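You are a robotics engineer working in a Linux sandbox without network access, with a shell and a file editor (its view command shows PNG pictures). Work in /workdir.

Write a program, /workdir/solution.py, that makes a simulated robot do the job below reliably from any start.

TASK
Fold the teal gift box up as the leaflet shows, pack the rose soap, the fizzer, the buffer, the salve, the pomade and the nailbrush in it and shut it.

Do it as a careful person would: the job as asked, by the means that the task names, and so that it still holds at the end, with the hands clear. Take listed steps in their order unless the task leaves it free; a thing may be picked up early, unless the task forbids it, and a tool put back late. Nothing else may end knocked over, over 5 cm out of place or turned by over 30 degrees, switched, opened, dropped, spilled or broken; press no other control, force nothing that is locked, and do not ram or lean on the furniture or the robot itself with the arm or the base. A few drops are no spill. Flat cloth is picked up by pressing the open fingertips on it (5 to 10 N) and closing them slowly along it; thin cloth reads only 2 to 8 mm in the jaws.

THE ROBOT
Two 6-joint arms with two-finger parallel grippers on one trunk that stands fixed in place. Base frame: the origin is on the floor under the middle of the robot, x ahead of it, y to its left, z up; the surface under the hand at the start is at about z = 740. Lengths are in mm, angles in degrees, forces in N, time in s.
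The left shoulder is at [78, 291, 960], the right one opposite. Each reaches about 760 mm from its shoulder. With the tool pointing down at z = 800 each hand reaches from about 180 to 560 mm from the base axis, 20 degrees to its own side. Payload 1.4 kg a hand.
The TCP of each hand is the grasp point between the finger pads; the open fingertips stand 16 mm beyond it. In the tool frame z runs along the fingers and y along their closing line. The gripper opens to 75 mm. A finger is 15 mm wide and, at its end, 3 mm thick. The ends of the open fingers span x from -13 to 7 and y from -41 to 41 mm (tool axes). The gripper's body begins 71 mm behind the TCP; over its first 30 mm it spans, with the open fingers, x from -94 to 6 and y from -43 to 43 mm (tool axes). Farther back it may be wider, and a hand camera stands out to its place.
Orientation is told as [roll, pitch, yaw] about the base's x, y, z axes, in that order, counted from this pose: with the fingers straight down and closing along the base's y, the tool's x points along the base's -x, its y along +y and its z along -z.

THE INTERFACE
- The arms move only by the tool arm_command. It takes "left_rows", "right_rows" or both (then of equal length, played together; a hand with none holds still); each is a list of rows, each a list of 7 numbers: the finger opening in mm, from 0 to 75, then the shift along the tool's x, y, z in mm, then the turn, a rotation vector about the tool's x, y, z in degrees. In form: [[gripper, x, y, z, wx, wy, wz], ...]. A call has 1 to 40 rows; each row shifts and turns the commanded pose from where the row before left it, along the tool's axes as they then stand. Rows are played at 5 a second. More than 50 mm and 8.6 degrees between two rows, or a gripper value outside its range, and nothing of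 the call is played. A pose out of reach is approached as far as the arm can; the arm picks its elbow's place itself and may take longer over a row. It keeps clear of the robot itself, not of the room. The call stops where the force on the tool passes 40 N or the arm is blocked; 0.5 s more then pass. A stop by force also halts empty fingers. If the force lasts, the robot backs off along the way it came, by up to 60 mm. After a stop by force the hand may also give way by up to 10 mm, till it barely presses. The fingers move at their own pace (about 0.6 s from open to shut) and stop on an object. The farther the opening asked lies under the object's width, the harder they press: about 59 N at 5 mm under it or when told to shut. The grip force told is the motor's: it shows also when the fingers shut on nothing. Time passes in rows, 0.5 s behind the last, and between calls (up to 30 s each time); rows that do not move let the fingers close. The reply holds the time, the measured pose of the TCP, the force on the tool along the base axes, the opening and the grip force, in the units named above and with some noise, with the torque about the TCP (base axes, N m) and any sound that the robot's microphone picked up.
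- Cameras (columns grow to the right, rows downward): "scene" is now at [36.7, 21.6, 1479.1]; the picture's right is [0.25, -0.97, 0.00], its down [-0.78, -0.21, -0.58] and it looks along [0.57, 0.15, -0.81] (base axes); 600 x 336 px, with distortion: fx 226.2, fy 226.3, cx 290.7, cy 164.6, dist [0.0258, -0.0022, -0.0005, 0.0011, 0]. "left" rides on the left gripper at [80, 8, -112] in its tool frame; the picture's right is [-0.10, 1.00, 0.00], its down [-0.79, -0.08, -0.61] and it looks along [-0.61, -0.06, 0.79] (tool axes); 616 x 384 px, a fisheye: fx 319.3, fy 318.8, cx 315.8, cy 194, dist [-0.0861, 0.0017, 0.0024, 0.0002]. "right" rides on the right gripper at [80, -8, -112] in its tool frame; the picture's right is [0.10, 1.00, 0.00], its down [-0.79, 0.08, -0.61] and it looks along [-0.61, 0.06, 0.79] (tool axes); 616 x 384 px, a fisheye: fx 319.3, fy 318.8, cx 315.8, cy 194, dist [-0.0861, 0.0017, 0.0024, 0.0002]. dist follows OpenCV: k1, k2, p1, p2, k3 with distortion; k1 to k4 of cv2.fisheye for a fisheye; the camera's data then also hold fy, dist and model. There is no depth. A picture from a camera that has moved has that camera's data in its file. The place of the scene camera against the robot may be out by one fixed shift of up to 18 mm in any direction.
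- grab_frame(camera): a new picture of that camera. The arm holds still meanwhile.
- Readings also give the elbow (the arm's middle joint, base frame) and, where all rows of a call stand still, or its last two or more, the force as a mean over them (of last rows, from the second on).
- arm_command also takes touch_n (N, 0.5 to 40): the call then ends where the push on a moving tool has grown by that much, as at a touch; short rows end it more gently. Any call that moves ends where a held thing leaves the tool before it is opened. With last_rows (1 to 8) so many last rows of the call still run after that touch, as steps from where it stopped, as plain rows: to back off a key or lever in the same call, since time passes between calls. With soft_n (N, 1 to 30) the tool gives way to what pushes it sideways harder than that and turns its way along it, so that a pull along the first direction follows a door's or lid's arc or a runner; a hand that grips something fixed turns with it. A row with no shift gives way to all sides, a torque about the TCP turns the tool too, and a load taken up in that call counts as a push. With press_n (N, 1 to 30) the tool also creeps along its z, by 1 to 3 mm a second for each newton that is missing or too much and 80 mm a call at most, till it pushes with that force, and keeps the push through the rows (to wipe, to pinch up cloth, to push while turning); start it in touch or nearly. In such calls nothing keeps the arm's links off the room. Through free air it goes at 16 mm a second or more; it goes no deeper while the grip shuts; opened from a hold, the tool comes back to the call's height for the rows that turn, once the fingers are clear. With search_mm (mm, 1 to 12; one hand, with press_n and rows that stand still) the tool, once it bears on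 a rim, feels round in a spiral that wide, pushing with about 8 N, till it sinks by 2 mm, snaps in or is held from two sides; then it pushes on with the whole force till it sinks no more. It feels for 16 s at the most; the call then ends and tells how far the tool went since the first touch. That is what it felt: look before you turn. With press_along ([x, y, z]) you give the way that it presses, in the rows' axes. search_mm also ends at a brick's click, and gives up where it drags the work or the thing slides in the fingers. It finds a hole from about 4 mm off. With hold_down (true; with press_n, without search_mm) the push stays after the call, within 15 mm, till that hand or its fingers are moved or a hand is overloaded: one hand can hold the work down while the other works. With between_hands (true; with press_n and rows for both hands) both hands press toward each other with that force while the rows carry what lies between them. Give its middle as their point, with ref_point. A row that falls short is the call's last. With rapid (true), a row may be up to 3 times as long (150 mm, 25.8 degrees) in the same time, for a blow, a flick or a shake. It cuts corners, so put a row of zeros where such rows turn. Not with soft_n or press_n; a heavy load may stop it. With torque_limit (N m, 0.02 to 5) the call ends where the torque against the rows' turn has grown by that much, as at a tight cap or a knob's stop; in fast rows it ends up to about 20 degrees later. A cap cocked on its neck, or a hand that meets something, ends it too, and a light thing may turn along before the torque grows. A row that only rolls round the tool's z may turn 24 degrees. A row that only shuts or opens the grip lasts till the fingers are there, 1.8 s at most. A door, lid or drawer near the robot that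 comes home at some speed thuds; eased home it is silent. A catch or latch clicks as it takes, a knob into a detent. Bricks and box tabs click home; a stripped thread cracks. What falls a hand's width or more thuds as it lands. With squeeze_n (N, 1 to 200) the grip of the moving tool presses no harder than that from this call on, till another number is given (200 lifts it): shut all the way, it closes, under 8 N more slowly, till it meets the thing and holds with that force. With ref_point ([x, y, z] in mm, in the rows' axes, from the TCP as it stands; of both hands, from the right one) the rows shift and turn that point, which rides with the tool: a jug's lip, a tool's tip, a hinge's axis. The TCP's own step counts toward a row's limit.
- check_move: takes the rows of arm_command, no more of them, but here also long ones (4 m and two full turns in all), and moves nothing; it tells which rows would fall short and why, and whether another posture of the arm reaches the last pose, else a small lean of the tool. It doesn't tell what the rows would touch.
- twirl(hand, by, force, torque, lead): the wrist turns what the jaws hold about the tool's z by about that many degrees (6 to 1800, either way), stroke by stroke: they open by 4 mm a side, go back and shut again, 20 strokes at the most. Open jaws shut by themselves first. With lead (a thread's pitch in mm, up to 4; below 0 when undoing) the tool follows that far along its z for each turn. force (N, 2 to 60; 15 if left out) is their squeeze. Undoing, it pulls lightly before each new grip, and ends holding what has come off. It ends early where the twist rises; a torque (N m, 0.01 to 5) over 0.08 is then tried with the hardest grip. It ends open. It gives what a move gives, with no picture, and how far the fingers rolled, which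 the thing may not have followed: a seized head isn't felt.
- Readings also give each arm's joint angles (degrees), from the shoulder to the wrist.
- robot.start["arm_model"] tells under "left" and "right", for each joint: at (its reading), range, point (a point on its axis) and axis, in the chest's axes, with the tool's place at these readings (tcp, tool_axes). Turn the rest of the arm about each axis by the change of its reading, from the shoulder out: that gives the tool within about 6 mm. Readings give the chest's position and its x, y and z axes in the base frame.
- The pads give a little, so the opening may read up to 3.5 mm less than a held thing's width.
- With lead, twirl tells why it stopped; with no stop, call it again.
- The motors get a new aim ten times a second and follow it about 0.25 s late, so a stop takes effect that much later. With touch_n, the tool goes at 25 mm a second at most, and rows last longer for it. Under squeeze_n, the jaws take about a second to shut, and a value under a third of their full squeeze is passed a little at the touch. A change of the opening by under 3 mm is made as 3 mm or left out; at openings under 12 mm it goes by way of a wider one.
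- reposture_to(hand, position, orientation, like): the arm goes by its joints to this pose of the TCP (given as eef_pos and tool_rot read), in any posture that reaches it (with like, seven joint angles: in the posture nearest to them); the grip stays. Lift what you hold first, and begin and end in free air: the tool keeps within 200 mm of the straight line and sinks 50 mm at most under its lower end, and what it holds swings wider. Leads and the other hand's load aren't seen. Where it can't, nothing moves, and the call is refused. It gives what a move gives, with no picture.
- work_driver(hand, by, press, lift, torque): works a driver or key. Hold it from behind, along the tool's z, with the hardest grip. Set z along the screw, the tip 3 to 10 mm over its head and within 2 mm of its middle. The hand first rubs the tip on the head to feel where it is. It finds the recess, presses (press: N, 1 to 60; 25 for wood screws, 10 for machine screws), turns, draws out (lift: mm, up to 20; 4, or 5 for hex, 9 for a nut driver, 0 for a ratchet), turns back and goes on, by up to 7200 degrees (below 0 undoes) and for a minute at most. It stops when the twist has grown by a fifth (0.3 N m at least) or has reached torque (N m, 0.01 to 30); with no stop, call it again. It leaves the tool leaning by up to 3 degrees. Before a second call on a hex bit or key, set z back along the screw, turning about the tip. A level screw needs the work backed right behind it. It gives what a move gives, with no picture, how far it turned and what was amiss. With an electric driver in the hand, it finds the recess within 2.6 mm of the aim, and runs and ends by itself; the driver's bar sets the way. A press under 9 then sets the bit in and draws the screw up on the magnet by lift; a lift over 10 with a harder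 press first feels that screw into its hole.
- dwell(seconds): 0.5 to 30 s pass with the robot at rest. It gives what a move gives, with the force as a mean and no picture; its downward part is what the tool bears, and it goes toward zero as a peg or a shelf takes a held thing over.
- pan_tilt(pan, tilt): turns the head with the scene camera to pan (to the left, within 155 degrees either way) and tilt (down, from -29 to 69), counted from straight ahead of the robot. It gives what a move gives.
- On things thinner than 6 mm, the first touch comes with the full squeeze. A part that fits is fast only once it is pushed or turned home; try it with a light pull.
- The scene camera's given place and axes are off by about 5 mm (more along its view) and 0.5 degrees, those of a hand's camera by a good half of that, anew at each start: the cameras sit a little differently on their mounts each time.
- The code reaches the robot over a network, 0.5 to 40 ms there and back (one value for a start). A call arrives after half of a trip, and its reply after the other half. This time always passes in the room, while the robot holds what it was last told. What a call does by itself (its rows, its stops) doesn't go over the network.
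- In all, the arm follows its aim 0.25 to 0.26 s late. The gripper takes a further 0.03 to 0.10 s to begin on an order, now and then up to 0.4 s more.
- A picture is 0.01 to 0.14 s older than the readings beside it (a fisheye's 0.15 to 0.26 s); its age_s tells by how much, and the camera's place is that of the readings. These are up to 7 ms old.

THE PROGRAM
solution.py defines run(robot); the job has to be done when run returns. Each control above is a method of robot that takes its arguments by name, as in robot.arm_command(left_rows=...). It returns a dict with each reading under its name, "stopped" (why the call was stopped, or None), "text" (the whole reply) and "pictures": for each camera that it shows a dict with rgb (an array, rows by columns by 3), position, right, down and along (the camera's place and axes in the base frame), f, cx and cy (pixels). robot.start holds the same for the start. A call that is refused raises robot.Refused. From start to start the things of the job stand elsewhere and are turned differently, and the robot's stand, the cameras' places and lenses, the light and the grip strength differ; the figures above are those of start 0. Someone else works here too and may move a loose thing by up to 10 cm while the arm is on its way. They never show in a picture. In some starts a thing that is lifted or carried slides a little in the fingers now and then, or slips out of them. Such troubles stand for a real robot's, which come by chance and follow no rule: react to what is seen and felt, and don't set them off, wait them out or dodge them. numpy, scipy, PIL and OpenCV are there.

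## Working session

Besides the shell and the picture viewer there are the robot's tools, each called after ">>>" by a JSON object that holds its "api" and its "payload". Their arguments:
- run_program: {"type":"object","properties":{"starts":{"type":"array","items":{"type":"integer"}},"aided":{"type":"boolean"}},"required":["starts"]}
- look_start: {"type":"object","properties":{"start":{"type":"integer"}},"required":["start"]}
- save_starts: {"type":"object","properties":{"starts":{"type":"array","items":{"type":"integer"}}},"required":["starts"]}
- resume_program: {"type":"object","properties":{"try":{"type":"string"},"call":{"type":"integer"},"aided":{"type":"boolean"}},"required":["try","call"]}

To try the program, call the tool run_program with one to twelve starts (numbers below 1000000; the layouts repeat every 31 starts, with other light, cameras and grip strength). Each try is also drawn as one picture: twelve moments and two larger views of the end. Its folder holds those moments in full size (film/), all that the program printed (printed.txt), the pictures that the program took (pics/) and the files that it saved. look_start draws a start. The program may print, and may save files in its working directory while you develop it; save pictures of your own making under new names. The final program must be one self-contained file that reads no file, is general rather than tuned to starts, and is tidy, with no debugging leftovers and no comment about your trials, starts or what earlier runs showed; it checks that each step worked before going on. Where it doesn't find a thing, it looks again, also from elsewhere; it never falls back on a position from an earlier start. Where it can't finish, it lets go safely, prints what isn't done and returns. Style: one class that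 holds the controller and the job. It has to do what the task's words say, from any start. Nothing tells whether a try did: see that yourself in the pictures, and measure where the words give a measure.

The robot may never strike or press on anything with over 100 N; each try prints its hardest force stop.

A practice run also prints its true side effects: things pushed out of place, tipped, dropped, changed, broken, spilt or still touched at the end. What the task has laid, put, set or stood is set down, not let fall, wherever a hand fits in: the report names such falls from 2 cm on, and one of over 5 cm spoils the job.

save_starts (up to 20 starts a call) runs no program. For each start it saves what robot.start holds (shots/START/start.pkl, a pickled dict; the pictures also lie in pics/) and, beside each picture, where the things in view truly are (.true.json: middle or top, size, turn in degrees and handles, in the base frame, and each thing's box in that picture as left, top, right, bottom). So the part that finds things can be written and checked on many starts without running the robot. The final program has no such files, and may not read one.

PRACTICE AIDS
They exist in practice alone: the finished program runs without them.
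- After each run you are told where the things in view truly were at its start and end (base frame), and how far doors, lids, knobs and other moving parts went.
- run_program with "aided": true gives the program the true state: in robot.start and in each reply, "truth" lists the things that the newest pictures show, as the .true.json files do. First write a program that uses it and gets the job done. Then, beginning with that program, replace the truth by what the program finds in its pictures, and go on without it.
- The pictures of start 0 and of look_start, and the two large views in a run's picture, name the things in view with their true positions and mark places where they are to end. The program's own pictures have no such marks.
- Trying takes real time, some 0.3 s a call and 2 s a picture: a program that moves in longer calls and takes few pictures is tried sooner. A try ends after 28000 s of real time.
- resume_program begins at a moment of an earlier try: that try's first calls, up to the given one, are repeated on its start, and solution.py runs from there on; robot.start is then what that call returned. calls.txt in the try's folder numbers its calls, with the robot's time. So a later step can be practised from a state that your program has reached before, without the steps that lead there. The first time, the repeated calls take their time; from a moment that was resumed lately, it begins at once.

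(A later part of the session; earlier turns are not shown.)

View /workdir/v/a.png

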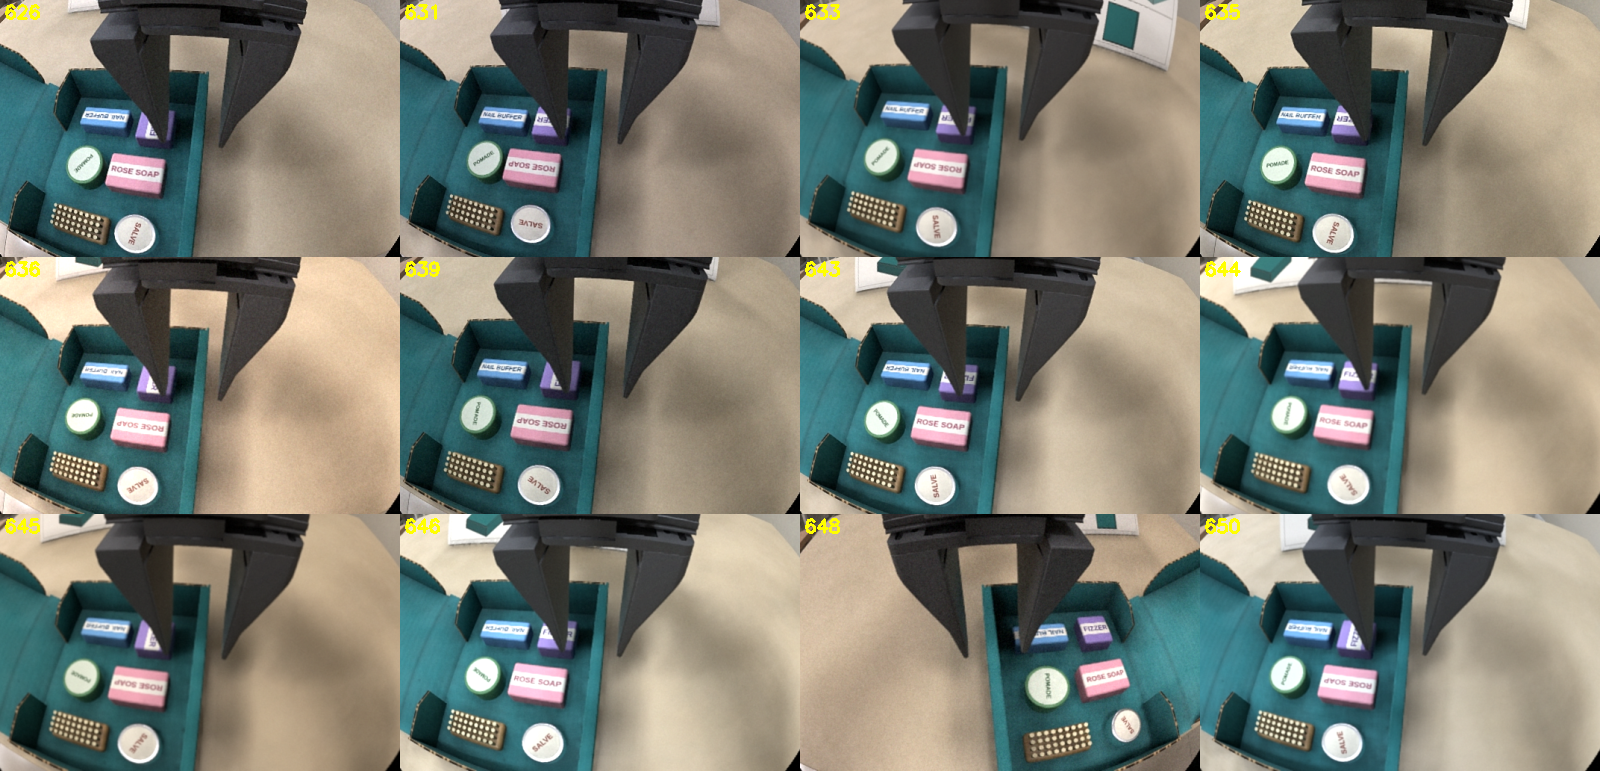

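```bash
cd /workdir && md5sum solution.py final_v1.py && wc -l solution.py && python3 -m py_compile solution.py && echo compiled && grep -n "open(\|pickle\|truth\|imwrite\|np.save\|np.load\|^class \|^def \|^import \|^from " solution.py | head -60; ls -dt */ | head -20
```

```text
7e9ca5fdfa8e5092c9c496a239ac7e6e  solution.py
7e9ca5fdfa8e5092c9c496a239ac7e6e  final_v1.py
2120 solution.py
compiled
6:import re
7:from contextlib import suppress
8:from functools import partial
9:from itertools import product
10:from types import SimpleNamespace
12:import cv2
13:import numpy as np
14:from scipy.optimize import least_squares
15:from scipy.spatial.transform import Rotation
78:def unit(v):
83:def cos(a):
87:def sin(a):
91:def turn(vector):
96:def turn_vector(matrix):
100:def tool_axes(along, camera_side):
107:def frame(axes, origin):
113:def place(T, points):
117:def inverse_kinematics(hand, p, R):
141:def forward_kinematics(hand, q):
160:def joint_errors(hand, q, cal):
172:def true_pose(hand, q, cal):
180:def true_joints(hand, p, R, cal):
188:def joint_margin(q):
192:def arm_spheres(hand, q, cal, opening):
216:def make_panels():
265:def panel_frames(box, angles):
275:def make_edges():
311:def card_points(frames):
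317:def card_distance(frames, points):
323:def cast(eye, rays, frames):
333:def project(view, points):
349:def sight_lines(view, pixels):
361:def at_height(view, rays, z):
365:def sample(image, pixels):
370:def unhidden(view, rays):
384:def outline(view, frames):
421:def find_edges(view, points, away, free, reach):
444:def fit_box(view, box, angles, pivot, spread, reaches):
492:def top_view(view, cells, z):
503:def disc(width):
507:def grown(mask, by):
511:def wide_parts(mask, width):
515:def blurred(image, width):
519:def front_edge(light, usable):
529:def survey(view, found):
568:def item_outline(item, yaw):
577:def item_distance(item, points):
586:def fit_item(view, item, spot, others, edge, boxed):
615:class BoxPacker:
2119:def run(robot):
__pycache__/
runs/
bak_122/
shots/
src/
bak_113/
bak_112/
bak_100/
bak_094/
bak_092/
bak_091/
bak_089/
v/
bak_088/
bak_087/
dev/
pics/
start0/
```

```bash
cd /workdir && sed -n 1,140p solution.py
```

```text
"""Fold the teal mailer box, pack the six toiletries in it and shut it.

Lengths are in mm, angles in degrees, forces in N.  The box frame has its origin under
the middle of the box's floor, x away from the robot, y toward the lid and z up.
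"""
import re
from contextlib import suppress
from functools import partial
from itertools import product
from types import SimpleNamespace

import cv2
import numpy as np
from scipy.optimize import least_squares
from scipy.spatial.transform import Rotation

EX, EY, EZ = np.eye(3)
TABLE = 740.0
DECK_X, DECK_Z = 180.0, 893.0  # front edge of the robot's deck
DECK_TINT = np.array([0.0, 0.0, 0.06])  # its grey is a little blue
SIDE = {"left": 1.0, "right": -1.0}
SHOULDER = {hand: np.array([60.0, 300.0 * side, 960.0]) for hand, side in SIDE.items()}
OTHER = {"left": "right", "right": "left"}

TIP = np.array([0.0, 0.0, 16.0])  # between the fingertips, in tool axes
PAD = np.array([0.0, 0.0, 8.0])  # where the fingers hold an item
JOINT_LOW = np.array([-148.0, -88.0, 18.0, -88.0, 2.0, -118.0])
JOINT_HIGH = np.array([148.0, 118.0, 150.0, 88.0, 178.0, 118.0])
PARKED = np.array([-45.0, 5.0, 92.0, 75.0, 90.0, 0.0])
JOINT_FRICTION = np.array([0.28, 0.72, 0.55, 0.42, 0.40, 0.45])  # lag it causes
JOINT_STIFFNESS = np.array([80.0, 80.0, 80.0, 10.0, 10.0, 10.0])  # N m / rad
JOINT_GIVE = np.array([0.02, 0.02, 0.03, 0.55, 0.6, 0.6])  # degrees / N m, unseen by the motors
# Arm calibration: joint offsets, base shift, base tilt, sag, camera turn, camera shift.
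CAL_MEAN = np.r_[np.zeros(9), 0.0, -1.3, 0.06, 0.05, 0.4, 0.7, np.zeros(6)]
CAL_SPREAD = np.r_[[3.5] * 6, 25, 15, 15, 0.7, 0.7, 0.05, 0.1, 0.3, 0.5, [0.4] * 3, [4.0] * 3]

# An item's slot is its place in the box, ahead and to the left of the middle.  Its look is how
# it shows against the table from afar: lightness, red less green, blue less green, and strength.
# Its match is how well it stands out at least from near by; the shiny tin mirrors the table.
ITEM_FIELDS = "name", "length", "width", "height", "round", "slot", "look", "match"
ITEMS = [
    ("rose soap", 52, 34, 20, False, (0, -29), (0.19, 0.13, 0.21, 0.30), 0.33),
    ("fizzer", 36, 36, 20, False, (54, -35), (0.12, -0.02, 0.36, 0.32), 0.33),
    ("salve", 36, 36, 18, True, (-54, -35), (0.25, -0.05, 0.11, 0.23), 0.18),
    ("pomade", 42, 42, 19, True, (0, 33), (0.16, -0.15, 0.07, 0.30), 0.33),
    ("buffer", 56, 24, 20, False, (55, 28), (0.02, -0.19, 0.28, 0.31), 0.30),
    ("nailbrush", 60, 28, 13, False, (-55, 27), (-0.34, 0.03, -0.06, 0.17), 0.33),
]
LOOK_SPREAD = np.array([0.08, 0.025, 0.03, 0.04])
MAP = np.dstack(np.mgrid[150:900:2.5, -720:720:2.5])  # x and y of the table map's cells

# Where the box is worked on: its least x, the most at which the hands still reach, and its y.
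STATIONS = {
    "far wall": (372, 382, -44),
    "near wall": (410, 470, -40),
    "ears": (375, 386, -10),
    "inner wall": (380, 446, -10),
    "front wall": (380, 432, -10),
    "far wing": (396, 396, -105),
    "near wing": (400, 470, -105),
    "flap": (398, 440, -105),
    "lid": (390, 434, -80),
    "packing": (375, 434, 0),
}

DARK = 22.0  # colours cannot be told below this brightness
CARD = 3.0
GENTLE = 10.0  # squeeze on the items
ASIDE = 42.0  # x at which one hand works the front wall, to leave room for the other
# Ways to grip a flat panel: how much lower than the other the finger at its edge is, and squeeze.
PRIES = [(3.6, 13.0), (4.3, 13.0), (3.8, 22.0), (2.7, 13.0)]
# The lid's edges: the angle that each should rest at, and the most that it is folded by.
LID_EDGES = [("near wing", 93, 170), ("far wing", 93, 170), ("flap", 54, 108)]
LOW = 34.0  # a panel raised by less than this does not slide up a finger
ABOVE = 0.0, 75.0, 65.0, 45.0  # roll, opening, height and offset of a pinch held over its crease


def unit(v):
    v = np.asarray(v, float)
    return v / np.linalg.norm(v, axis=-1, keepdims=True)


def cos(a):
    return np.cos(np.radians(a))


def sin(a):
    return np.sin(np.radians(a))


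def turn(vector):
    """Matrix of a rotation vector."""
    return cv2.Rodrigues(np.radians(np.asarray(vector, float)))[0]


def turn_vector(matrix):
    return Rotation.from_matrix(matrix).as_rotvec(degrees=True)


def tool_axes(along, camera_side):
    """Tool orientation from the way the fingers point and the side its camera is on."""
    z = unit(along)
    x = unit(camera_side - np.dot(camera_side, z) * z)
    return np.column_stack([x, np.cross(z, x), z])


def frame(axes, origin):
    T = np.eye(4)
    T[:3, :3], T[:3, 3] = axes, origin
    return T


def place(T, points):
    return np.asarray(points, float) @ T[:3, :3].T + T[:3, 3]


def inverse_kinematics(hand, p, R):
    """Joint angles of the nominal arm for a TCP pose, None if it is too far."""
    s, x, z = SIDE[hand], R[:, 0], R[:, 2]
    wrist = p - 166.2 * z - 44.0 * x - SHOULDER[hand]
    azimuth = np.arctan2(wrist[1], wrist[0])
    out = np.array([np.cos(azimuth), np.sin(azimuth), 0.0])
    across = np.array([-out[1], out[0], 0.0])
    pitch = np.arctan2(z @ out, z[2]) % (2 * np.pi)
    r = wrist @ out - 73.9 * np.sin(pitch) - 20.0
    h = wrist[2] - 73.9 * np.cos(pitch)
    bend = (r * r + h * h - 264.0**2 - 252.2**2) / (2 * 264.0 * 252.2)
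    if abs(bend) > 1:
        return None
    elbow = np.arccos(bend)
    q2 = np.arctan2(r, h) - np.arctan2(252.2 * np.sin(elbow), 264.0 + 252.2 * bend)
    q3 = elbow + np.radians(13.76)
    lean = np.arcsin(np.clip(z @ across, -1, 1))
    link = out * np.sin(pitch) + EZ * np.cos(pitch)
    x0 = out * np.cos(pitch) - EZ * np.sin(pitch)
    y0 = across * np.cos(lean) - link * np.sin(lean)
    roll = np.arctan2(x @ y0, x @ x0)
    return np.degrees([-s * azimuth, q2, q3, pitch - q2 - q3, np.pi / 2 + s * lean, -s * roll])
```

```bash
cd /workdir && ls runs | tail -16; d=$(ls -d runs/*123*650* 2>/dev/null | head -1); echo $d; ls $d; sed -n 365,400p $d/calls.txt | cut -c1-260; cat $d/printed.txt; ls src; cat final.sh; cat t43.py
```

```text
122_start505
122_start524
122_start545
122_start547
123_start626
123_start631
123_start633
123_start635
123_start636
123_start639
123_start643
123_start644
123_start645
123_start646
123_start648
123_start650
runs/123_start650
calls.txt
film
film.png
pics
printed.txt
solution.py
365 676.1 s dwell
366 677.8 s arm_command
367 679.5 s arm_command
368 681.6 s arm_command
369 683.7 s arm_command
370 685.6 s arm_command
371 691.7 s arm_command
372 692.7 s dwell
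373 692.7 s grab_frame
374 695.8 s arm_command
375 698.9 s arm_command
376 700.2 s arm_command
377 701.8 s arm_command
378 702.9 s arm_command
379 704.0 s arm_command
380 705.3 s arm_command
381 706.6 s arm_command
382 707.9 s arm_command
383 709.2 s arm_command
384 710.3 s arm_command
385 711.0 s arm_command
386 712.4 s arm_command
387 713.0 s arm_command
388 714.5 s arm_command
389 716.1 s arm_command
390 724.6 s arm_command
391 725.5 s arm_command
392 726.2 s arm_command
393 727.0 s arm_command
394 727.7 s arm_command
395 728.4 s arm_command
396 729.4 s pan_tilt
397 730.4 s dwell
398 730.4 s grab_frame
399 731.7 s pan_tilt
400 732.7 s dwell
Could not fold the near wall: stopped in row 2 (right hand): the force on the tool passed its limit at 63 N (the readings are from after the stop); the commanded pose is now the measured one
The box is folded, packed and shut.
a_head.py
a_items.py
b_motion.py
c_sight.py
d_fold.py
e_tray.py
f_items.py
g_job.py
z_dev.py
#!/bin/bash
cd /workdir && cat src/[a-x]*.py > solution.py && python3 -m py_compile solution.py && awk 'length>100{print FILENAME": "FNR": "$0}' solution.py; wc -l solution.py
from replay import *
for spec in sys.argv[1:]:
    run_,a,b=spec.split(':'); start,log=pickle.load(open(rundir(run_)+'/log.pkl','rb')); print(spec)
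    for n,k,A,o in log:
        if int(a)<=n<=int(b):
            if k=='arm_command': h='left' if 'left_rows' in A else 'right'
            print(n,k[:5],len(A.get(h+'_rows',[])),'ask%.0f'%A.get(h+'_rows',[[0]])[-1][0],A.get('squeeze_n'),h[0],np.array(o[h+'_eef_pos']),np.array(o[h+'_tool_rot']),'F',np.array(o[h+'_force']),'g',o[h+'_opening'],o[h+'_finger_force'],np.round(o[h+'_joint angles']).astype(int))
```

```bash
cd /workdir && grep -n "    def " solution.py
```

```text
219:    def mirrored(points):
222:    def panel(parent, crease, outward, outline):
589:    def filled(points):
618:    def __init__(self, robot):
641:    def joints(self, hand):
650:    def opening(self, hand):
653:    def resync(self, hand):
661:    def abandon(self, hand):
666:    def cut_short(self, hand, command, count):
675:    def feel_command(self, hand):
688:    def pose(self, hand, point=TIP, q=None):
693:    def solve(self, hand, p, R, point=TIP):
696:    def spheres(self, hand, q=None):
700:    def add_row(self, hand):
710:    def add_goal(self, hand, q):
718:    def add_line(self, hand, p=None, R=None, point=None, opening=None, push=None, step=15.0):
738:    def next_rows(self, hand):
751:    def heed(self, reply):
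761:    def play(self, **options):
791:    def grip(self, hand, opening, squeeze=15.0):
796:    def move(self, hand, *where, squeeze=None, **how):
800:    def wait(self, seconds=0.5):
803:    def settle(self, hand, tolerance=1.2):
817:    def insist(self, hand, limit, tolerance=2.5):
829:    def headroom(self, hand, q, height, card):
838:    def add_swing(self, hand, goal, height=60.0, opening=None):
858:    def park(self, *hands):
867:    def box_pose(box, at, along, side, offset=np.zeros(3)):
873:    def add_reach(self, hand, *pose, push=None, **how):
879:    def reach(self, hand, *pose, squeeze=None, **how):
883:    def hover(self, hand, *pose, height=60.0, opening=None):
888:    def margin(self, hand, *pose):
891:    def in_box(self, hand):
896:    def lift(self, hand, height=75.0):
905:    def snap(self, camera):
933:    def colour_cast(self, view):
945:    def camera_frame(self, view, cal=None):
953:    def laid_flat(box):
959:    def box_guesses(self, view, yaws, shapes):
981:    def scan_creases(view, fit, pivot, spread, names):
1004:    def find_box(self, yaws=range(-40, 41, 10), changed=()):
1031:    def refit(self, view, tip, changed):
1040:    def look(self, hand, *changed, least=0.6):
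1054:    def viewpoints(self, hand, count):
1076:    def calibrate_arm(self, hand):
1082:        def misfit(cal):
1103:    def calibrate(self):
1121:    def slant(self, hand, *spots):
1132:    def hold(self, hand, spot, force, slant=None):
1141:    def withdraw(self, *hands):
1146:    def station(self, name):
1153:    def drag(self, spots, start, goal, force, far):
1178:    def slide_blank(self, station):
1206:    def pinch_pose(plan, roll, gap, height=0.0, back=None):
1216:    def pinch_gap(plan, roll, angle):
1223:    def elbow_room(self, hand, name, plan):
1234:    def pinches(self, hand, name, goal, skew):
1258:    def plan_pinch(self, hand, name, goal, liked):
1267:    def pinch(self, hand, plan):
1291:    def pry(self, hand, plan):
1308:    def bend_over(self, hand, plan, level):
1323:    def fold(self, hand, name, rest, limit, slack=4):
1351:    def fold_side_wall(self, name):
1355:    def ear_pose(self, name, angle, height=0.0):
1365:    def fold_ear(self, hand, name):
1388:    def fold_ears(self):
1399:    def rolled(y, z, roll, gap=0.0, x=0.0, pitch=0.0):
1407:    def outside(self, name, distance, clear=0.0, **angles):
1413:    def crease_inner_wall(self):
1417:    def raise_front_wall(self):
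1421:        def pose(angle, distance, roll=40, height=0):
1443:    def roll_in(self, pitch):
1476:    def lock_tabs(self, lean):
1515:    def fold_front(self):
1528:    def square_rim(self):
1544:    def take_tray(self, station, height):
1556:    def leave_tray(self):
1561:    def slide_tray(self, station):
1568:    def fold_lid_edges(self):
1575:    def tuck_back_ears(self):
1595:    def raise_back_wall(self):
1631:    def bring_lid_over(self):
1672:    def add_fork(self, lid, flap, slope, force, above=0.0):
1680:    def tuck_flap(self):
1718:    def press_lid(self):
1725:    def lid_gape(self):
1729:    def shut(self):
1751:    def others(self, item):
1754:    def boxed(self, points):
1759:    def match(self, view, item, spot, others):
1762:    def find_items(self, tolerance=6.0):
1793:    def inspect(self, hand, item):
1802:    def clearance(self, hand, q, opening, item):
1816:    def posture(self, hand, item, p, R, opening):
1825:    def grasp(self, hand, item, spot, yaw, pitch, opening):
1837:    def plan_carry(self, hand, item, spot, yaw):
1853:    def go_above(self, hand, posture, opening=None):
1858:    def touch_down(self, hand, p, R):
1868:    def take(self, hand, item, plan):
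1881:    def check_hold(self, hand, item):
1885:    def put_back(self):
1893:    def give(self, hand, item, plan, p, R):
1904:    def fetch(self, hand, item, spot, yaw=None):
1921:    def rake(self, hand, item):
1929:        def plan(*sides):
1955:    def hands_for(item):
1958:    def swept(self, points):
1965:    def set_aside(self, item):
1981:    def in_the_way(self, item):
1986:    def clear_table(self):
1997:    def uncover(self):
2003:    def free_slots(self, item, yaw):
2015:    def pack_item(self, item):
2031:    def is_in(self, item):
2034:    def pack(self):
2052:    def release(self, hand):
2066:    def let_go(self):
2079:    def attempt(self, name, step):
2093:    def steps(self):
2109:    def run(self):
```

```bash
cd /workdir && sed -n 615,905p solution.py
```

```text
class BoxPacker:
    """The two-arm controller and the job.  A step that cannot be done raises RuntimeError."""

    def __init__(self, robot):
        self.robot = robot
        self.reading = robot.start
        self.arms = {}
        for hand in SIDE:
            self.arms[hand] = SimpleNamespace(cal=CAL_MEAN.copy(), opening=75.0, box=None)
            self.resync(hand)
        self.head = np.eye(4)  # correction of the scene camera's given place
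        self.casts = {}  # each camera's colour cast
        self.box = np.eye(4)  # mirrored when the lid lies to the robot's right
        self.angles = dict.fromkeys(CREASES, 0.0)
        self.worked = set()  # creases that the present step may have changed
        self.nudge = 0.0  # shift of the present step's station toward a hand that fell short
        self.clicks = 0
        self.locked = {}  # angles that the tabs have fixed
        self.front_hand, self.lid_hand = "right", "left"
        self.items = [SimpleNamespace(**dict(zip(ITEM_FIELDS, row)), packed=False) for row in ITEMS]
        self.load = None  # the hand that carries an item, and where it took it
        self.table = None
        self.set_share = 0.68  # share of a fold beyond its elastic range that the card keeps

    # ------------------------------------------------------------------ motion

    def joints(self, hand):
        """Joint readings, made finer by the tool's pose, less what a push bends the arm by."""
        angles = Rotation.from_euler("xyz", self.reading[hand + "_tool_rot"], degrees=True)
        R = angles.as_matrix() @ np.diag([-1.0, 1.0, -1.0])
        fine = inverse_kinematics(hand, np.array(self.reading[hand + "_eef_pos"]), R)
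        read = np.delete(self.reading[hand + "_joint angles"], 2)
        read = read if fine is None else np.clip(fine, read - 0.05, read + 0.05)
        return read - self.arms[hand].bend

    def opening(self, hand):
        return self.reading[hand + "_opening"]

    def resync(self, hand):
        """Take the measured pose as the commanded one."""
        arm = self.arms[hand]
        arm.bend, arm.doubtful = np.zeros(6), True
        arm.goal = self.joints(hand)
        arm.command = forward_kinematics(hand, arm.goal)[:2]
        arm.lead, arm.push, arm.point, arm.queue = np.zeros(6), np.zeros(3), TIP, []

    def abandon(self, hand):
        """Drop a hand's queued moves; its command and its push stay as they are."""
        arm = self.arms[hand]
        arm.goal, arm.lead, arm.queue = self.joints(hand), np.zeros(6), []

    def cut_short(self, hand, command, count):
        """Note that only so many of the queued moves that follow a command were made."""
        arm = self.arms[hand]
        arm.command = [command, *(entry[1:] for entry in arm.queue[:count])][-1]
        arm.doubtful = True
        self.abandon(hand)
        if np.linalg.norm(arm.push) < 4:
            self.resync(hand)

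    def feel_command(self, hand):
        """After a stop, find the exact command again: moving joints trail it by their friction."""
        arm = self.arms[hand]
        if arm.doubtful:
            arm.doubtful = False
            trails, goal = [], arm.goal
            for way in (1, -1):
                self.add_goal(hand, goal + (way + 1) * JOINT_FRICTION * [1, -1, 1, -1, 1, 1])
                self.play()
                trails.append(inverse_kinematics(hand, *arm.command) - self.joints(hand))
            q = inverse_kinematics(hand, *arm.command) - np.mean(trails, 0)
            arm.command = forward_kinematics(hand, q)[:2]

    def pose(self, hand, point=TIP, q=None):
        """Where a point of the tool is, and the tool's axes."""
        p, R, _ = true_pose(hand, self.joints(hand) if q is None else q, self.arms[hand].cal)
        return p + R @ point, R

    def solve(self, hand, p, R, point=TIP):
        return true_joints(hand, p - R @ point, R, self.arms[hand].cal)

    def spheres(self, hand, q=None):
        q = self.joints(hand) if q is None else q
        return arm_spheres(hand, q, self.arms[hand].cal, self.opening(hand))

    def add_row(self, hand):
        """Queue the command that holds the goal against friction and gives the wanted push."""
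        arm = self.arms[hand]
        p, R, places, axes = forward_kinematics(hand, arm.goal)
        torque = np.cross(axes, p + R @ arm.point - places) @ arm.push / 1000
        arm.bend = torque * JOINT_GIVE
        q = arm.goal + arm.lead + arm.bend + np.degrees(torque / JOINT_STIFFNESS)
        p, R = forward_kinematics(hand, np.clip(q, JOINT_LOW, JOINT_HIGH))[:2]
        arm.queue.append((arm.opening, p, R))

    def add_goal(self, hand, q):
        arm = self.arms[hand]
        step = q - arm.goal
        limit = np.maximum(JOINT_FRICTION, abs(arm.lead) - 0.1 * abs(step))
        arm.lead = np.clip(arm.lead + 3 * step, -limit, limit)
        arm.goal = q
        self.add_row(hand)

    def add_line(self, hand, p=None, R=None, point=None, opening=None, push=None, step=15.0):
        """Queue a straight move of a point of the tool; what is not given stays as it is."""
        arm = self.arms[hand]
        arm.point = arm.point if point is None else point
        arm.opening = arm.opening if opening is None else float(np.clip(opening, 0, 75))
        p0, R0 = self.pose(hand, arm.point, arm.goal)
        push0 = arm.push
        shift = np.zeros(3) if p is None else p - p0
        twist = np.zeros(3) if R is None else turn_vector(R0.T @ R)
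        more = np.zeros(3) if push is None else push - push0
        rows = [shift / step, twist / min(4, step / 2), more / min(4, step / 2)]
        count = int(np.linalg.norm(rows, axis=1).max()) + 1
        for t in np.arange(1, count + 1) / count:
            q = self.solve(hand, p0 + shift * t, R0 @ turn(twist * t), arm.point)
            if joint_margin(q) < -5:
                self.play()
                raise RuntimeError(f"the {hand} hand cannot reach")
            arm.push = push0 + more * t
            self.add_goal(hand, q)

    def next_rows(self, hand):
        """The rows that lead through as many of the queued poses as one call takes."""
        arm, rows = self.arms[hand], []
        while len(rows) < min(40, len(arm.queue)):
            (p, R), (opening, p1, R1) = arm.command, arm.queue[len(rows)]
            shift, twist = R.T @ (p1 - p), turn_vector(R.T @ R1)
            parts = max(1, np.linalg.norm(shift) / 48, np.linalg.norm(twist) / 8.4)
            arm.command = p + R @ shift / parts, R @ turn(twist / parts)
            if parts > 1:
                arm.queue.insert(len(rows), (opening, *arm.command))
            rows.append(np.r_[opening, shift / parts, twist / parts].tolist())
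        return rows

    def heed(self, reply):
        """Take in a reply.  A stop by force can come with any; it resets both hands' commands."""
        self.reading = {**self.reading, **reply}
        self.clicks += reply["text"].count("click")
        if reply["stopped"] and "left the tool" not in reply["text"]:
            for hand in SIDE:
                self.resync(hand)
            raise RuntimeError(reply["stopped"])
        return reply

    def play(self, **options):
        """Send the queued moves of both arms, and check that they were carried out."""
        while any(arm.queue for arm in self.arms.values()):
            before = {hand: arm.command for hand, arm in self.arms.items()}
            rows = {hand: self.next_rows(hand) for hand in SIDE if self.arms[hand].queue}
            done = max(map(len, rows.values()))
            for hand, own in rows.items():
                own += [[own[-1][0]] + [0.0] * 6] * (done - len(own))
            named = {hand + "_rows": own for hand, own in rows.items()}
            try:
                text = self.heed(self.robot.arm_command(**named, **options))["text"]
            except self.robot.Refused as refusal:
                for hand, arm in self.arms.items():
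                    arm.command, arm.queue = before[hand], []
                raise RuntimeError(refusal) from refusal
            emptied = re.search(r"stopped in row (\d+).*left the tool", text)
            if emptied:
                done = int(emptied[1]) - 1
            elif "short by" in text:
                last = max(map(int, re.findall(r"row (\d+)", text)), default=done)
                for hand in rows:
                    self.cut_short(hand, before[hand], last - (f"{hand} hand out" in text))
                raise RuntimeError("an arm fell short of its way")
            for hand, arm in self.arms.items():
                arm.queue = arm.queue[done:]
                if emptied:
                    arm.command = forward_kinematics(hand, self.joints(hand) + arm.bend)[:2]
                    arm.doubtful = True
                    self.add_row(hand)

    def grip(self, hand, opening, squeeze=15.0):
        self.arms[hand].opening = float(np.clip(opening, 0, 75))
        self.add_row(hand)
        self.play(squeeze_n=squeeze)

    def move(self, hand, *where, squeeze=None, **how):
        self.add_line(hand, *where, **how)
        self.play(**({"squeeze_n": squeeze} if squeeze else {}))

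    def wait(self, seconds=0.5):
        self.heed(self.robot.dwell(seconds=seconds))

    def settle(self, hand, tolerance=1.2):
        """Take out what friction has left between the goal and the arm."""
        arm = self.arms[hand]
        for _ in range(3):
            miss = self.pose(hand)[0] - self.pose(hand, q=arm.goal)[0]
            if np.linalg.norm(miss) < tolerance:
                break
            error = arm.goal - self.joints(hand)
            way = np.sign(error)
            lead = way * np.clip(way * arm.lead + abs(error), 0.7 * JOINT_FRICTION, 3.0)
            arm.lead = np.where(abs(error) < 0.07, arm.lead, lead)
            self.add_row(hand)
            self.play()

    def insist(self, hand, limit, tolerance=2.5):
        """Push harder, up to a limit, until the tool is at its goal.  Tells if it got there."""
        arm = self.arms[hand]
        for last in (False, False, False, False, True):
            miss = self.pose(hand, arm.point, arm.goal)[0] - self.pose(hand, arm.point)[0]
            if last or np.linalg.norm(miss) < tolerance:
                return np.linalg.norm(miss) < tolerance
            p, R, places, axes = forward_kinematics(hand, arm.goal)
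            levers = np.cross(axes, p + R @ arm.point - places)
            push = arm.push + np.linalg.solve(levers.T / JOINT_STIFFNESS @ levers, 1000 * miss)
            self.move(hand, push=push * min(1.0, limit / np.linalg.norm(push)), step=3.0)

    def headroom(self, hand, q, height, card):
        """How far the hand is above a height over the table, above the box and above the deck."""
        spheres = self.spheres(hand, q)[:-12]
        x, y, z, radius = *place(np.linalg.inv(self.box), spheres[:, :3]).T, spheres[:, 3]
        under = (abs(card[:, 1:2] - y) < radius + 25) & (abs(x) < radius + 125)
        floor = np.maximum(height, (under * card[:, 2:]).max(0) + 22)
        floor = np.maximum(floor, (spheres[:, 0] - radius < DECK_X) * (DECK_Z + 22 - TABLE))
        return (z - radius - floor).min()

    def add_swing(self, hand, goal, height=60.0, opening=None):
        """Queue a move by the joints, arched so that the hand passes over everything."""
        if joint_margin(goal) < 0:
            raise RuntimeError(f"the {hand} hand cannot reach")
        arm = self.arms[hand]
        arm.opening = arm.opening if opening is None else opening
        card = card_points(panel_frames(np.eye(4), self.angles))
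        count = int(abs((goal - arm.goal) / [3.0, 3.0, 4.0, 5.0, 5.0, 6.0]).max() * 1.3) + 2
        t, up = np.linspace(0, 1, count + 1), np.array([0.0, -1.0, 0.0, 0.0, 0.0, 0.0])
        path = arm.goal + np.outer(t - 0.06 * sin(360 * t), goal - arm.goal)
        needed = [
            next((a for a in range(45) if self.headroom(hand, q + a * up, height, card) > 0), 45)
            for q in path
        ]
        arch = (needed - 2.5 * count * abs(t - t[:, None])).max(1)
        rise = [path[0] + a * up for a in np.arange(2.5, arch[1], 2.5)]
        fall = [goal + a * up for a in np.arange(0, max(arch[-2], 1), 2.5)[::-1]]
        for q in (*rise, *(path + np.outer(arch, up))[1:-1], *fall):
            self.add_goal(hand, q)

    def park(self, *hands):
        for hand in hands:
            if abs(self.arms[hand].goal - PARKED).max() > 0.01:
                self.add_swing(hand, PARKED, 100.0)
        self.play()
        for hand in hands:
            self.feel_command(hand)

    @staticmethod
    def box_pose(box, at, along, side, offset=np.zeros(3)):
        """Room pose for a pose in the box frame; offset leads from the tip to the point meant."""
        B = box[:3, :3]
        R = tool_axes(B @ along, B @ side)
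        return place(box, at), R, TIP + R.T @ B @ offset

    def add_reach(self, hand, *pose, push=None, **how):
        """Queue a straight move in the box frame, as this hand last saw the box."""
        box = self.arms[hand].box
        push = None if push is None else box[:3, :3] @ push
        self.add_line(hand, *self.box_pose(box, *pose), push=push, **how)

    def reach(self, hand, *pose, squeeze=None, **how):
        self.add_reach(hand, *pose, **how)
        self.play(**({"squeeze_n": squeeze} if squeeze else {}))

    def hover(self, hand, *pose, height=60.0, opening=None):
        self.arms[hand].box = self.box
        self.add_swing(hand, self.solve(hand, *self.box_pose(self.box, *pose)), height, opening)
        self.play()

    def margin(self, hand, *pose):
        return joint_margin(self.solve(hand, *self.box_pose(self.box, *pose)))

    def in_box(self, hand):
        """Where the tool's working point is in the box frame."""
        arm = self.arms[hand]
        return place(np.linalg.inv(arm.box), self.pose(hand, arm.point)[0])

    def lift(self, hand, height=75.0):
        """Stop pressing and go straight up."""
        arm = self.arms[hand]
        self.add_line(hand, push=np.zeros(3))
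        p = self.pose(hand, arm.point, arm.goal)[0]
        self.move(hand, np.r_[p[:2], max(p[2], TABLE + height)], step=12.0)

    # ------------------------------------------------------------------- sight

    def snap(self, camera):
```

```bash
cd /workdir && sed -n 1120,1400p solution.py; sed -n 2050,2120p solution.py
```

```text
    def slant(self, hand, *spots):
        """Finger and camera directions, in the box frame, for work at some spots.

        The tool leans toward its shoulder, no more than it must.
        """
        out = place(self.box, np.mean(spots, 0)) - SHOULDER[hand]
        out = self.box[:3, :3].T @ unit(out * [1, 1, 0])
        slants = [(out * sin(lean) - EZ * cos(lean), -out) for lean in range(0, 45, 4)]
        spots = [spot + z * EZ for spot in spots for z in (0, 70)]
        return max(slants, key=lambda s: min(18, *(self.margin(hand, spot, *s) for spot in spots)))

    def hold(self, hand, spot, force, slant=None):
        """Press the box to the table with a fingertip."""
        spot = np.array([*spot, CARD])
        slant = slant or self.slant(hand, spot)
        self.hover(hand, spot + 75 * EZ, *slant, opening=0.0)
        self.look(hand)
        self.add_reach(hand, spot + 5 * EZ, *slant, step=10.0)
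        self.reach(hand, spot, *slant, push=-force * EZ, step=2.0)

    def withdraw(self, *hands):
        for hand in hands:
            self.lift(hand)
        self.park(*hands)

    def station(self, name):
        """Where the box is within reach for a part of the work, with as much of it on the table
        as that allows."""
        (least, most, y), mirror = STATIONS[name], SIDE[self.lid_hand]
        x = max(np.clip(self.table.edge + 112, least, most), self.table.edge + 48)
        return frame(np.diag([1.0, mirror, 1.0]), [x, y * mirror + self.nudge, TABLE])

    def drag(self, spots, start, goal, force, far):
        """Lead the pressed fingertips from one pose of the box to another; pull harder if they lag.

        They go a little beyond the goal, because they slip on the card.
        """
        twist = turn_vector(goal[:3, :3] @ start[:3, :3].T)
        for hand, spot in spots.items():
            first = self.pose(hand, q=self.arms[hand].goal)[0] - place(start, spot)
            way = place(goal, spot) - place(start, spot)
            self.add_line(hand, push=force * (0.33 * way / max(np.linalg.norm(way), 15) - EZ))
            for t in np.linspace(0, 1.12 + 4 / far, int(far / 8) + 3)[1:]:
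                middle = start[:3, 3] * (1 - t) + goal[:3, 3] * t
                box = frame(turn(twist * t) @ start[:3, :3], middle)
                self.add_line(hand, place(box, spot) + first)
        self.play()
        for _ in range(3):
            for hand, arm in self.arms.items():
                lag = np.clip(self.pose(hand, q=arm.goal)[0] - self.pose(hand)[0], -25, 25)
                self.add_line(hand, push=arm.push + lag * [0.08, 0.08, 0], step=1.5)
            self.play()
        for hand in spots:
            self.add_line(hand, self.pose(hand)[0] + 3 * EZ, push=0 * EZ)
        self.play()
        self.box = goal

    def slide_blank(self, station):
        """Slide the blank to a station, with a fingertip of each hand pressed on it."""
        goal = self.station(station)
        for force, tolerance in ((7, 12), (7, 12), (11, 14), (15, 17), (15, 20), (7, 25)):
            self.find_box()
            start, spots, ends, slants = self.box, {}, {}, {}
            for hand, y in ((self.front_hand, -25), (self.lid_hand, 230)):
                cramped = DECK_X + 135 - place(start, y * EY)[0]
                spots[hand] = np.array([np.clip(cramped, 0, 70), y, CARD])
                ends[hand] = place(np.linalg.inv(start) @ goal, spots[hand])
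            far = max(np.linalg.norm(ends[hand] - spot) for hand, spot in spots.items())
            if far < tolerance:
                return
            for hand, spot in spots.items():
                slants[hand] = self.slant(hand, spot, 1.2 * ends[hand] - 0.2 * spot)
                self.hover(hand, spot + 70 * EZ, *slants[hand], opening=0.0)
            for hand, spot in spots.items():
                self.look(hand)
                self.reach(hand, spot + 4 * EZ, *slants[hand], step=10.0)
            for hand, spot in spots.items():
                self.add_reach(hand, spot, *slants[hand], push=-force * EZ, step=1.6)
            self.play()
            self.drag(spots, start, goal, force, far)
            for hand in spots:
                self.lift(hand)
        raise RuntimeError("the blank does not slide into place")

    @staticmethod
    def pinch_pose(plan, roll, gap, height=0.0, back=None):
        """One fingertip stands back from a crease; the other is rolled up about it."""
        outward, tilt = plan.panel.outward, plan.twist * max(roll - 10, 0)
        across = outward * cos(roll) + EZ * sin(roll)
        along = (outward * sin(roll) - EZ * cos(roll)) * cos(tilt) + plan.side * sin(tilt)
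        height += CARD / 2 + 2 * sin(roll) + 4 * abs(sin(tilt))
        anchor = plan.spot - (back or plan.back) * outward + height * EZ
        return anchor, along, plan.side, -across * gap / 2

    @staticmethod
    def pinch_gap(plan, roll, angle):
        """The opening at which such a pinch holds its panel at an angle."""
        ahead = angle - roll
        if ahead < 90:
            return plan.back * cos(roll) + plan.panel.length * cos(ahead) + CARD / 2 * sin(ahead)
        return (CARD / 2 + plan.back * sin(angle) + CARD * cos(angle)) / sin(ahead)

    def elbow_room(self, hand, name, plan):
        """How far the opened hand stays from the other raised panels at the end of a pinch."""
        q = self.solve(hand, *self.box_pose(self.box, *self.pinch_pose(plan, plan.roll, 35)))
        if q is None:
            return -99.0
        spheres = arm_spheres(hand, q, self.arms[hand].cal, 35)
        card = card_points(panel_frames(self.box, self.angles))
        others = EDGES.carried[EDGES.owners, CREASES.index(name)] == 0
        card = card[others & (card[:, 2] > TABLE + 10), None]
        return (np.linalg.norm(spheres[:, :3] - card, axis=2) - spheres[:, 3]).min(initial=10.0)

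    def pinches(self, hand, name, goal, skew):
        """The pinches within reach along a crease, with the hand askew to it by some degrees."""
        panel, angle = PANELS[name], max(self.angles[name], 0.0)
        tangent = np.cross(EZ, panel.outward)
        for shift, way, twist in product(range(-36, 37, 18), (1, -1), (0, -0.5, 0.5)):
            for roll in range(58 if angle < LOW else 46, 9, -4):
                plan = SimpleNamespace(panel=panel, angle=angle, twist=twist, roll=roll)
                plan.side = turn(skew * EZ) @ tangent * way
                plan.spot = panel.crease + shift * tangent
                plan.back, plan.goal, plan.limit = 5.0, roll + angle, goal
                if angle >= LOW:
                    back = (panel.length - 12) * sin(goal - roll) / sin(roll)
                    plan.back, plan.goal = min(back, 48.0, 68 - panel.length * cos(angle)), goal
                poses = [ABOVE, (-6, 70, 8), (10, 70, 15), (roll, 70)]
                poses.append((roll, self.pinch_gap(plan, roll, plan.goal)))
                worst = min(self.margin(hand, *self.pinch_pose(plan, *pose)) for pose in poses)
                if worst > 2:
                    room = self.elbow_room(hand, name, plan)
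                    plan.merit = roll + room + 0.1 * min(worst, 20)
                    plan.merit -= 0.02 * abs(shift) + 6 * abs(twist)
                    yield plan
                    if room > 8 or roll <= 46:
                        break

    def plan_pinch(self, hand, name, goal, liked):
        """The pinch in which the hand can roll farthest, rather with its camera on a liked side."""
        for skew in (0, 4, -4, 9, -9):
            plans = list(self.pinches(hand, name, goal, skew))
            if plans:
                return max(plans, key=lambda plan: plan.merit + 5 * plan.side @ liked)
        self.nudge = np.clip(self.nudge + 14 * SIDE[hand], -42, 42)
        raise RuntimeError(f"the {name} is out of reach")

    def pinch(self, hand, plan):
        """Pin the card at a crease with one finger and fold the panel up with the other.

        Gives the angle that the panel was folded to.
        """
        pose, gap_at = partial(self.pinch_pose, plan), partial(self.pinch_gap, plan)
        width = gap_at(0, plan.angle)
        gap = min(75.0, width + 10)
        level, above = -np.degrees(plan.dip / gap), 8 + plan.panel.length * sin(plan.angle)
        self.add_reach(hand, *pose(level, gap, above), opening=gap, step=10.0)
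        self.reach(hand, *pose(level, gap, 7), step=10.0)
        self.settle(hand, 2.5)
        self.add_reach(hand, *pose(level, gap), push=-4.0 * EZ, step=1.2)
        self.reach(hand, *pose(level, gap), push=-20.0 * EZ, step=6.0)
        roll = self.pry(hand, plan) if plan.angle < LOW else self.bend_over(hand, plan, level)
        held = self.opening(hand)
        reached = min(np.arange(roll, 180.0), key=lambda angle: abs(gap_at(roll, angle) - held - 4))
        self.add_line(hand, push=-11.0 * EZ)
        for gap in np.linspace(held, 70, 8)[1:]:
            self.add_reach(hand, *pose(roll, gap), opening=gap, push=-5.0 * EZ * (gap < 70))
        self.add_reach(hand, *pose(max(roll - 10, 10), 70, 15))
        self.reach(hand, *pose(*ABOVE), opening=75.0)
        return 0.0 if plan.angle < 15 and held < width - 16 else reached

    def pry(self, hand, plan):
        """Take a low panel between its crease and its edge, and roll it up."""
        pose = partial(self.pinch_pose, plan)
        if plan.squeeze > 15:
            plan.back = 0.0  # so hard a squeeze draws the pinning fingertip into the crease
        width = self.pinch_gap(plan, 0, plan.angle)
        least = self.pinch_gap(plan, plan.roll, plan.limit) - 2 if plan.angle >= 15 else 0.0
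        asked, level = np.clip(least, width - 20, width - 8), -np.degrees(plan.dip / (width - 2))
        self.reach(hand, *pose(level, width - 2), opening=asked, squeeze=plan.squeeze)
        self.wait()
        for roll in np.minimum([2, 15, 30, 45, 60], plan.roll):
            squeeze = min(plan.squeeze, 15.0)
            self.reach(hand, *pose(roll, self.opening(hand) + 2), step=4.5, squeeze=squeeze)
            lost = plan.angle < 15 and self.opening(hand) < width - 15
            if roll == plan.roll or lost:
                return roll

    def bend_over(self, hand, plan, level):
        """Close the fingers while rolling, so that the outer one pushes a raised panel over."""
        closing = 8.0
        for roll in np.minimum([level, 3, 8, 14, 21, 28, 35, 42] + [50] * 6, plan.roll):
            gap = self.opening(hand)
            angle = plan.goal if roll == plan.roll else min(plan.goal, roll + 78)
            asked = max(gap - closing - 10, self.pinch_gap(plan, roll, angle) - 4)
            pose = self.pinch_pose(plan, roll, max(gap - closing, asked) + 2)
            self.reach(hand, *pose, opening=asked, push=-20.0 * EZ, step=4.0, squeeze=13.0)
            closing = np.clip(gap - self.opening(hand), 0, 8)
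            wedged = np.hypot(*self.reading[hand + "_force"][:2]) > 12
            if roll == plan.roll and (closing < 1 or wedged):
                break
        return roll

    def fold(self, hand, name, rest, limit, slack=4):
        """Fold a panel over, at most to limit, until it stays within slack of the angle rest."""
        side, misses, station = EZ, 0, self.box[:3, 3]
        for _ in range(12):
            angle = self.angles[name]
            goal = min(limit if angle > 50 else 125, 18 + rest / self.set_share)
            plan = self.plan_pinch(hand, name, goal, side)
            if side @ plan.side < 0.5:
                side = plan.side
                self.hover(hand, *self.pinch_pose(plan, *ABOVE), opening=75.0)
                self.look(hand, name)
                continue
            if angle > rest - slack:
                break
            if np.linalg.norm(self.box[:3, 3] - station) > 45:
                raise RuntimeError("the box has slid away")
            plan.dip, plan.squeeze = PRIES[misses % len(PRIES)] if angle < 8 else (1.6, 24.0)
            reached = self.pinch(hand, plan)
            self.angles[name] = max(angle, (reached - 18) * self.set_share)
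            self.look(hand, name)
            if reached > goal - 6 and angle >= LOW:
                self.set_share = float(np.clip(self.angles[name] / (goal - 18), 0.5, 0.9))
            misses += self.angles[name] < angle + 3
            if self.angles[name] > rest - slack or goal == limit < reached + 8:
                break
        if self.angles[name] < rest - 20:
            raise RuntimeError(f"the {name} does not stay up")

    def fold_side_wall(self, name):
        self.slide_blank(name)
        self.fold(self.front_hand, name, 84, 143, slack=8)

    def ear_pose(self, name, angle, height=0.0):
        """The fingers stand astride an ear, which is turned to an angle."""
        panel = PANELS[name]
        wall = (self.angles[panel.parent] + 86) / 2
        T = panel_frames(np.eye(4), {**self.angles, name: angle, panel.parent: wall})[name]
        way = np.sign(panel.crease[0])
        side = way * (panel.outward * cos(max(angle, 20)) - way * EX * sin(max(angle, 20)))
        top = place(T, [144 * way, *panel.crease[1:]] + 38 * panel.outward)
        return top + height * EZ, -EZ, side, 19 * EZ - 6 * side

    def fold_ear(self, hand, name):
        """Turn an ear in between the nearly shut fingers, which spares the wall that bears it."""
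        pose = partial(self.ear_pose, name)
        self.hover(hand, *pose(30, 40), opening=60.0)
        self.look(hand, name)
        for goal in (147, 152, 156):
            angle = max(self.angles[name], 0.0)
            if angle > 62:
                return
            self.add_reach(hand, *pose(angle, 25), opening=70.0)
            self.reach(hand, *pose(angle), step=8.0)
            self.settle(hand, 5.0)
            self.grip(hand, 5.0)
            for now in np.linspace(angle, goal, 16):
                self.add_reach(hand, *pose(now))
            self.play()
            for now in np.linspace(goal, 75, 8):
                self.add_reach(hand, *pose(now), opening=5.0 if now > 115 else 18.0)
            self.reach(hand, *pose(75, 45), opening=50.0, step=8.0)
            self.angles[name] = 72.0
            self.look(hand, name)
        raise RuntimeError(f"the {name} does not stay in")

    def fold_ears(self):
        self.slide_blank("ears")
        for end, hand, y in (("front", self.front_hand, 200), ("back", self.lid_hand, -160)):
            self.hold(OTHER[hand], (0, y), 12.0)
            for side in ("far", "near"):
                self.fold_ear(hand, f"{side} {end} ear")
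            self.withdraw(*SIDE)

    # -------------------------------------------------- front wall, back wall, lid

    @staticmethod
    def rolled(y, z, roll, gap=0.0, x=0.0, pitch=0.0):
        """A fingertip at a place in the box frame, rolled toward the lid.
    # --------------------------------------------------------------------- job

    def release(self, hand):
        """Stop pressing, open wide about the lower fingertip and draw back along the fingers."""
        self.move(hand, push=0 * EZ)
        p, R = self.pose(hand)
        gap, lower = self.opening(hand), np.clip(-5 * R[2, 1], -1, 1) * EY / 2
        if gap > 1.5 and p[2] < TABLE + 65:
            p = p + R @ lower * gap
            wide = 32.0 if self.locked and hand == self.front_hand else 70.0
            for gap in np.linspace(gap, max(gap, wide), 6)[1:]:
                self.add_line(hand, p, R, TIP + lower * gap, gap)
            self.play()
        p = self.pose(hand, q=self.arms[hand].goal)[0]
        self.move(hand, p - max(TABLE + 65 - p[2], 30) * R[:, 2], R, TIP, step=8.0)

    def let_go(self):
        """Stop pressing and gripping, and take both hands out of the way."""
        for hand in SIDE:
            self.abandon(hand)
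        if self.load:
            with suppress(RuntimeError):
                self.put_back()
        for hand in sorted(SIDE, key=lambda hand: -self.pose(hand)[0][2]):
            with suppress(RuntimeError):
                self.release(hand)
        with suppress(RuntimeError):
            self.park(*SIDE)

    def attempt(self, name, step):
        """Do a step; after a mishap let go, find the box again and start the step anew."""
        self.worked, self.nudge = set(), 0.0
        for tried in range(9):
            try:
                if tried and self.table:
                    self.find_box(changed=list(self.worked))
                step()
                return True
            except Exception as mishap:  # whatever went wrong, the hands must come clear
                print(f"Could not {name}: {mishap}")
                self.let_go()
        return False

    def steps(self):
        """The job in the order of the leaflet."""
        return [
            ("calibrate the arms", self.calibrate),
            ("make room for the blank", self.clear_table),
            ("fold the far wall", partial(self.fold_side_wall, "far wall")),
            ("fold the near wall", partial(self.fold_side_wall, "near wall")),
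            ("fold the ears", self.fold_ears),
            ("crease the inner wall", self.crease_inner_wall),
            ("lock the front wall", self.fold_front),
            ("fold the wings and the flap", self.fold_lid_edges),
            ("raise the back wall", self.raise_back_wall),
            ("pack the box", self.pack),
            ("shut the lid", self.shut),
        ]

    def run(self):
        steps = self.steps()
        while steps and self.attempt(*steps[0]):
            steps.pop(0)
        if steps:
            print("Not done:", ", ".join(name for name, _ in steps))
        else:
            print("The box is folded, packed and shut.")


def run(robot):
    BoxPacker(robot).run()
```

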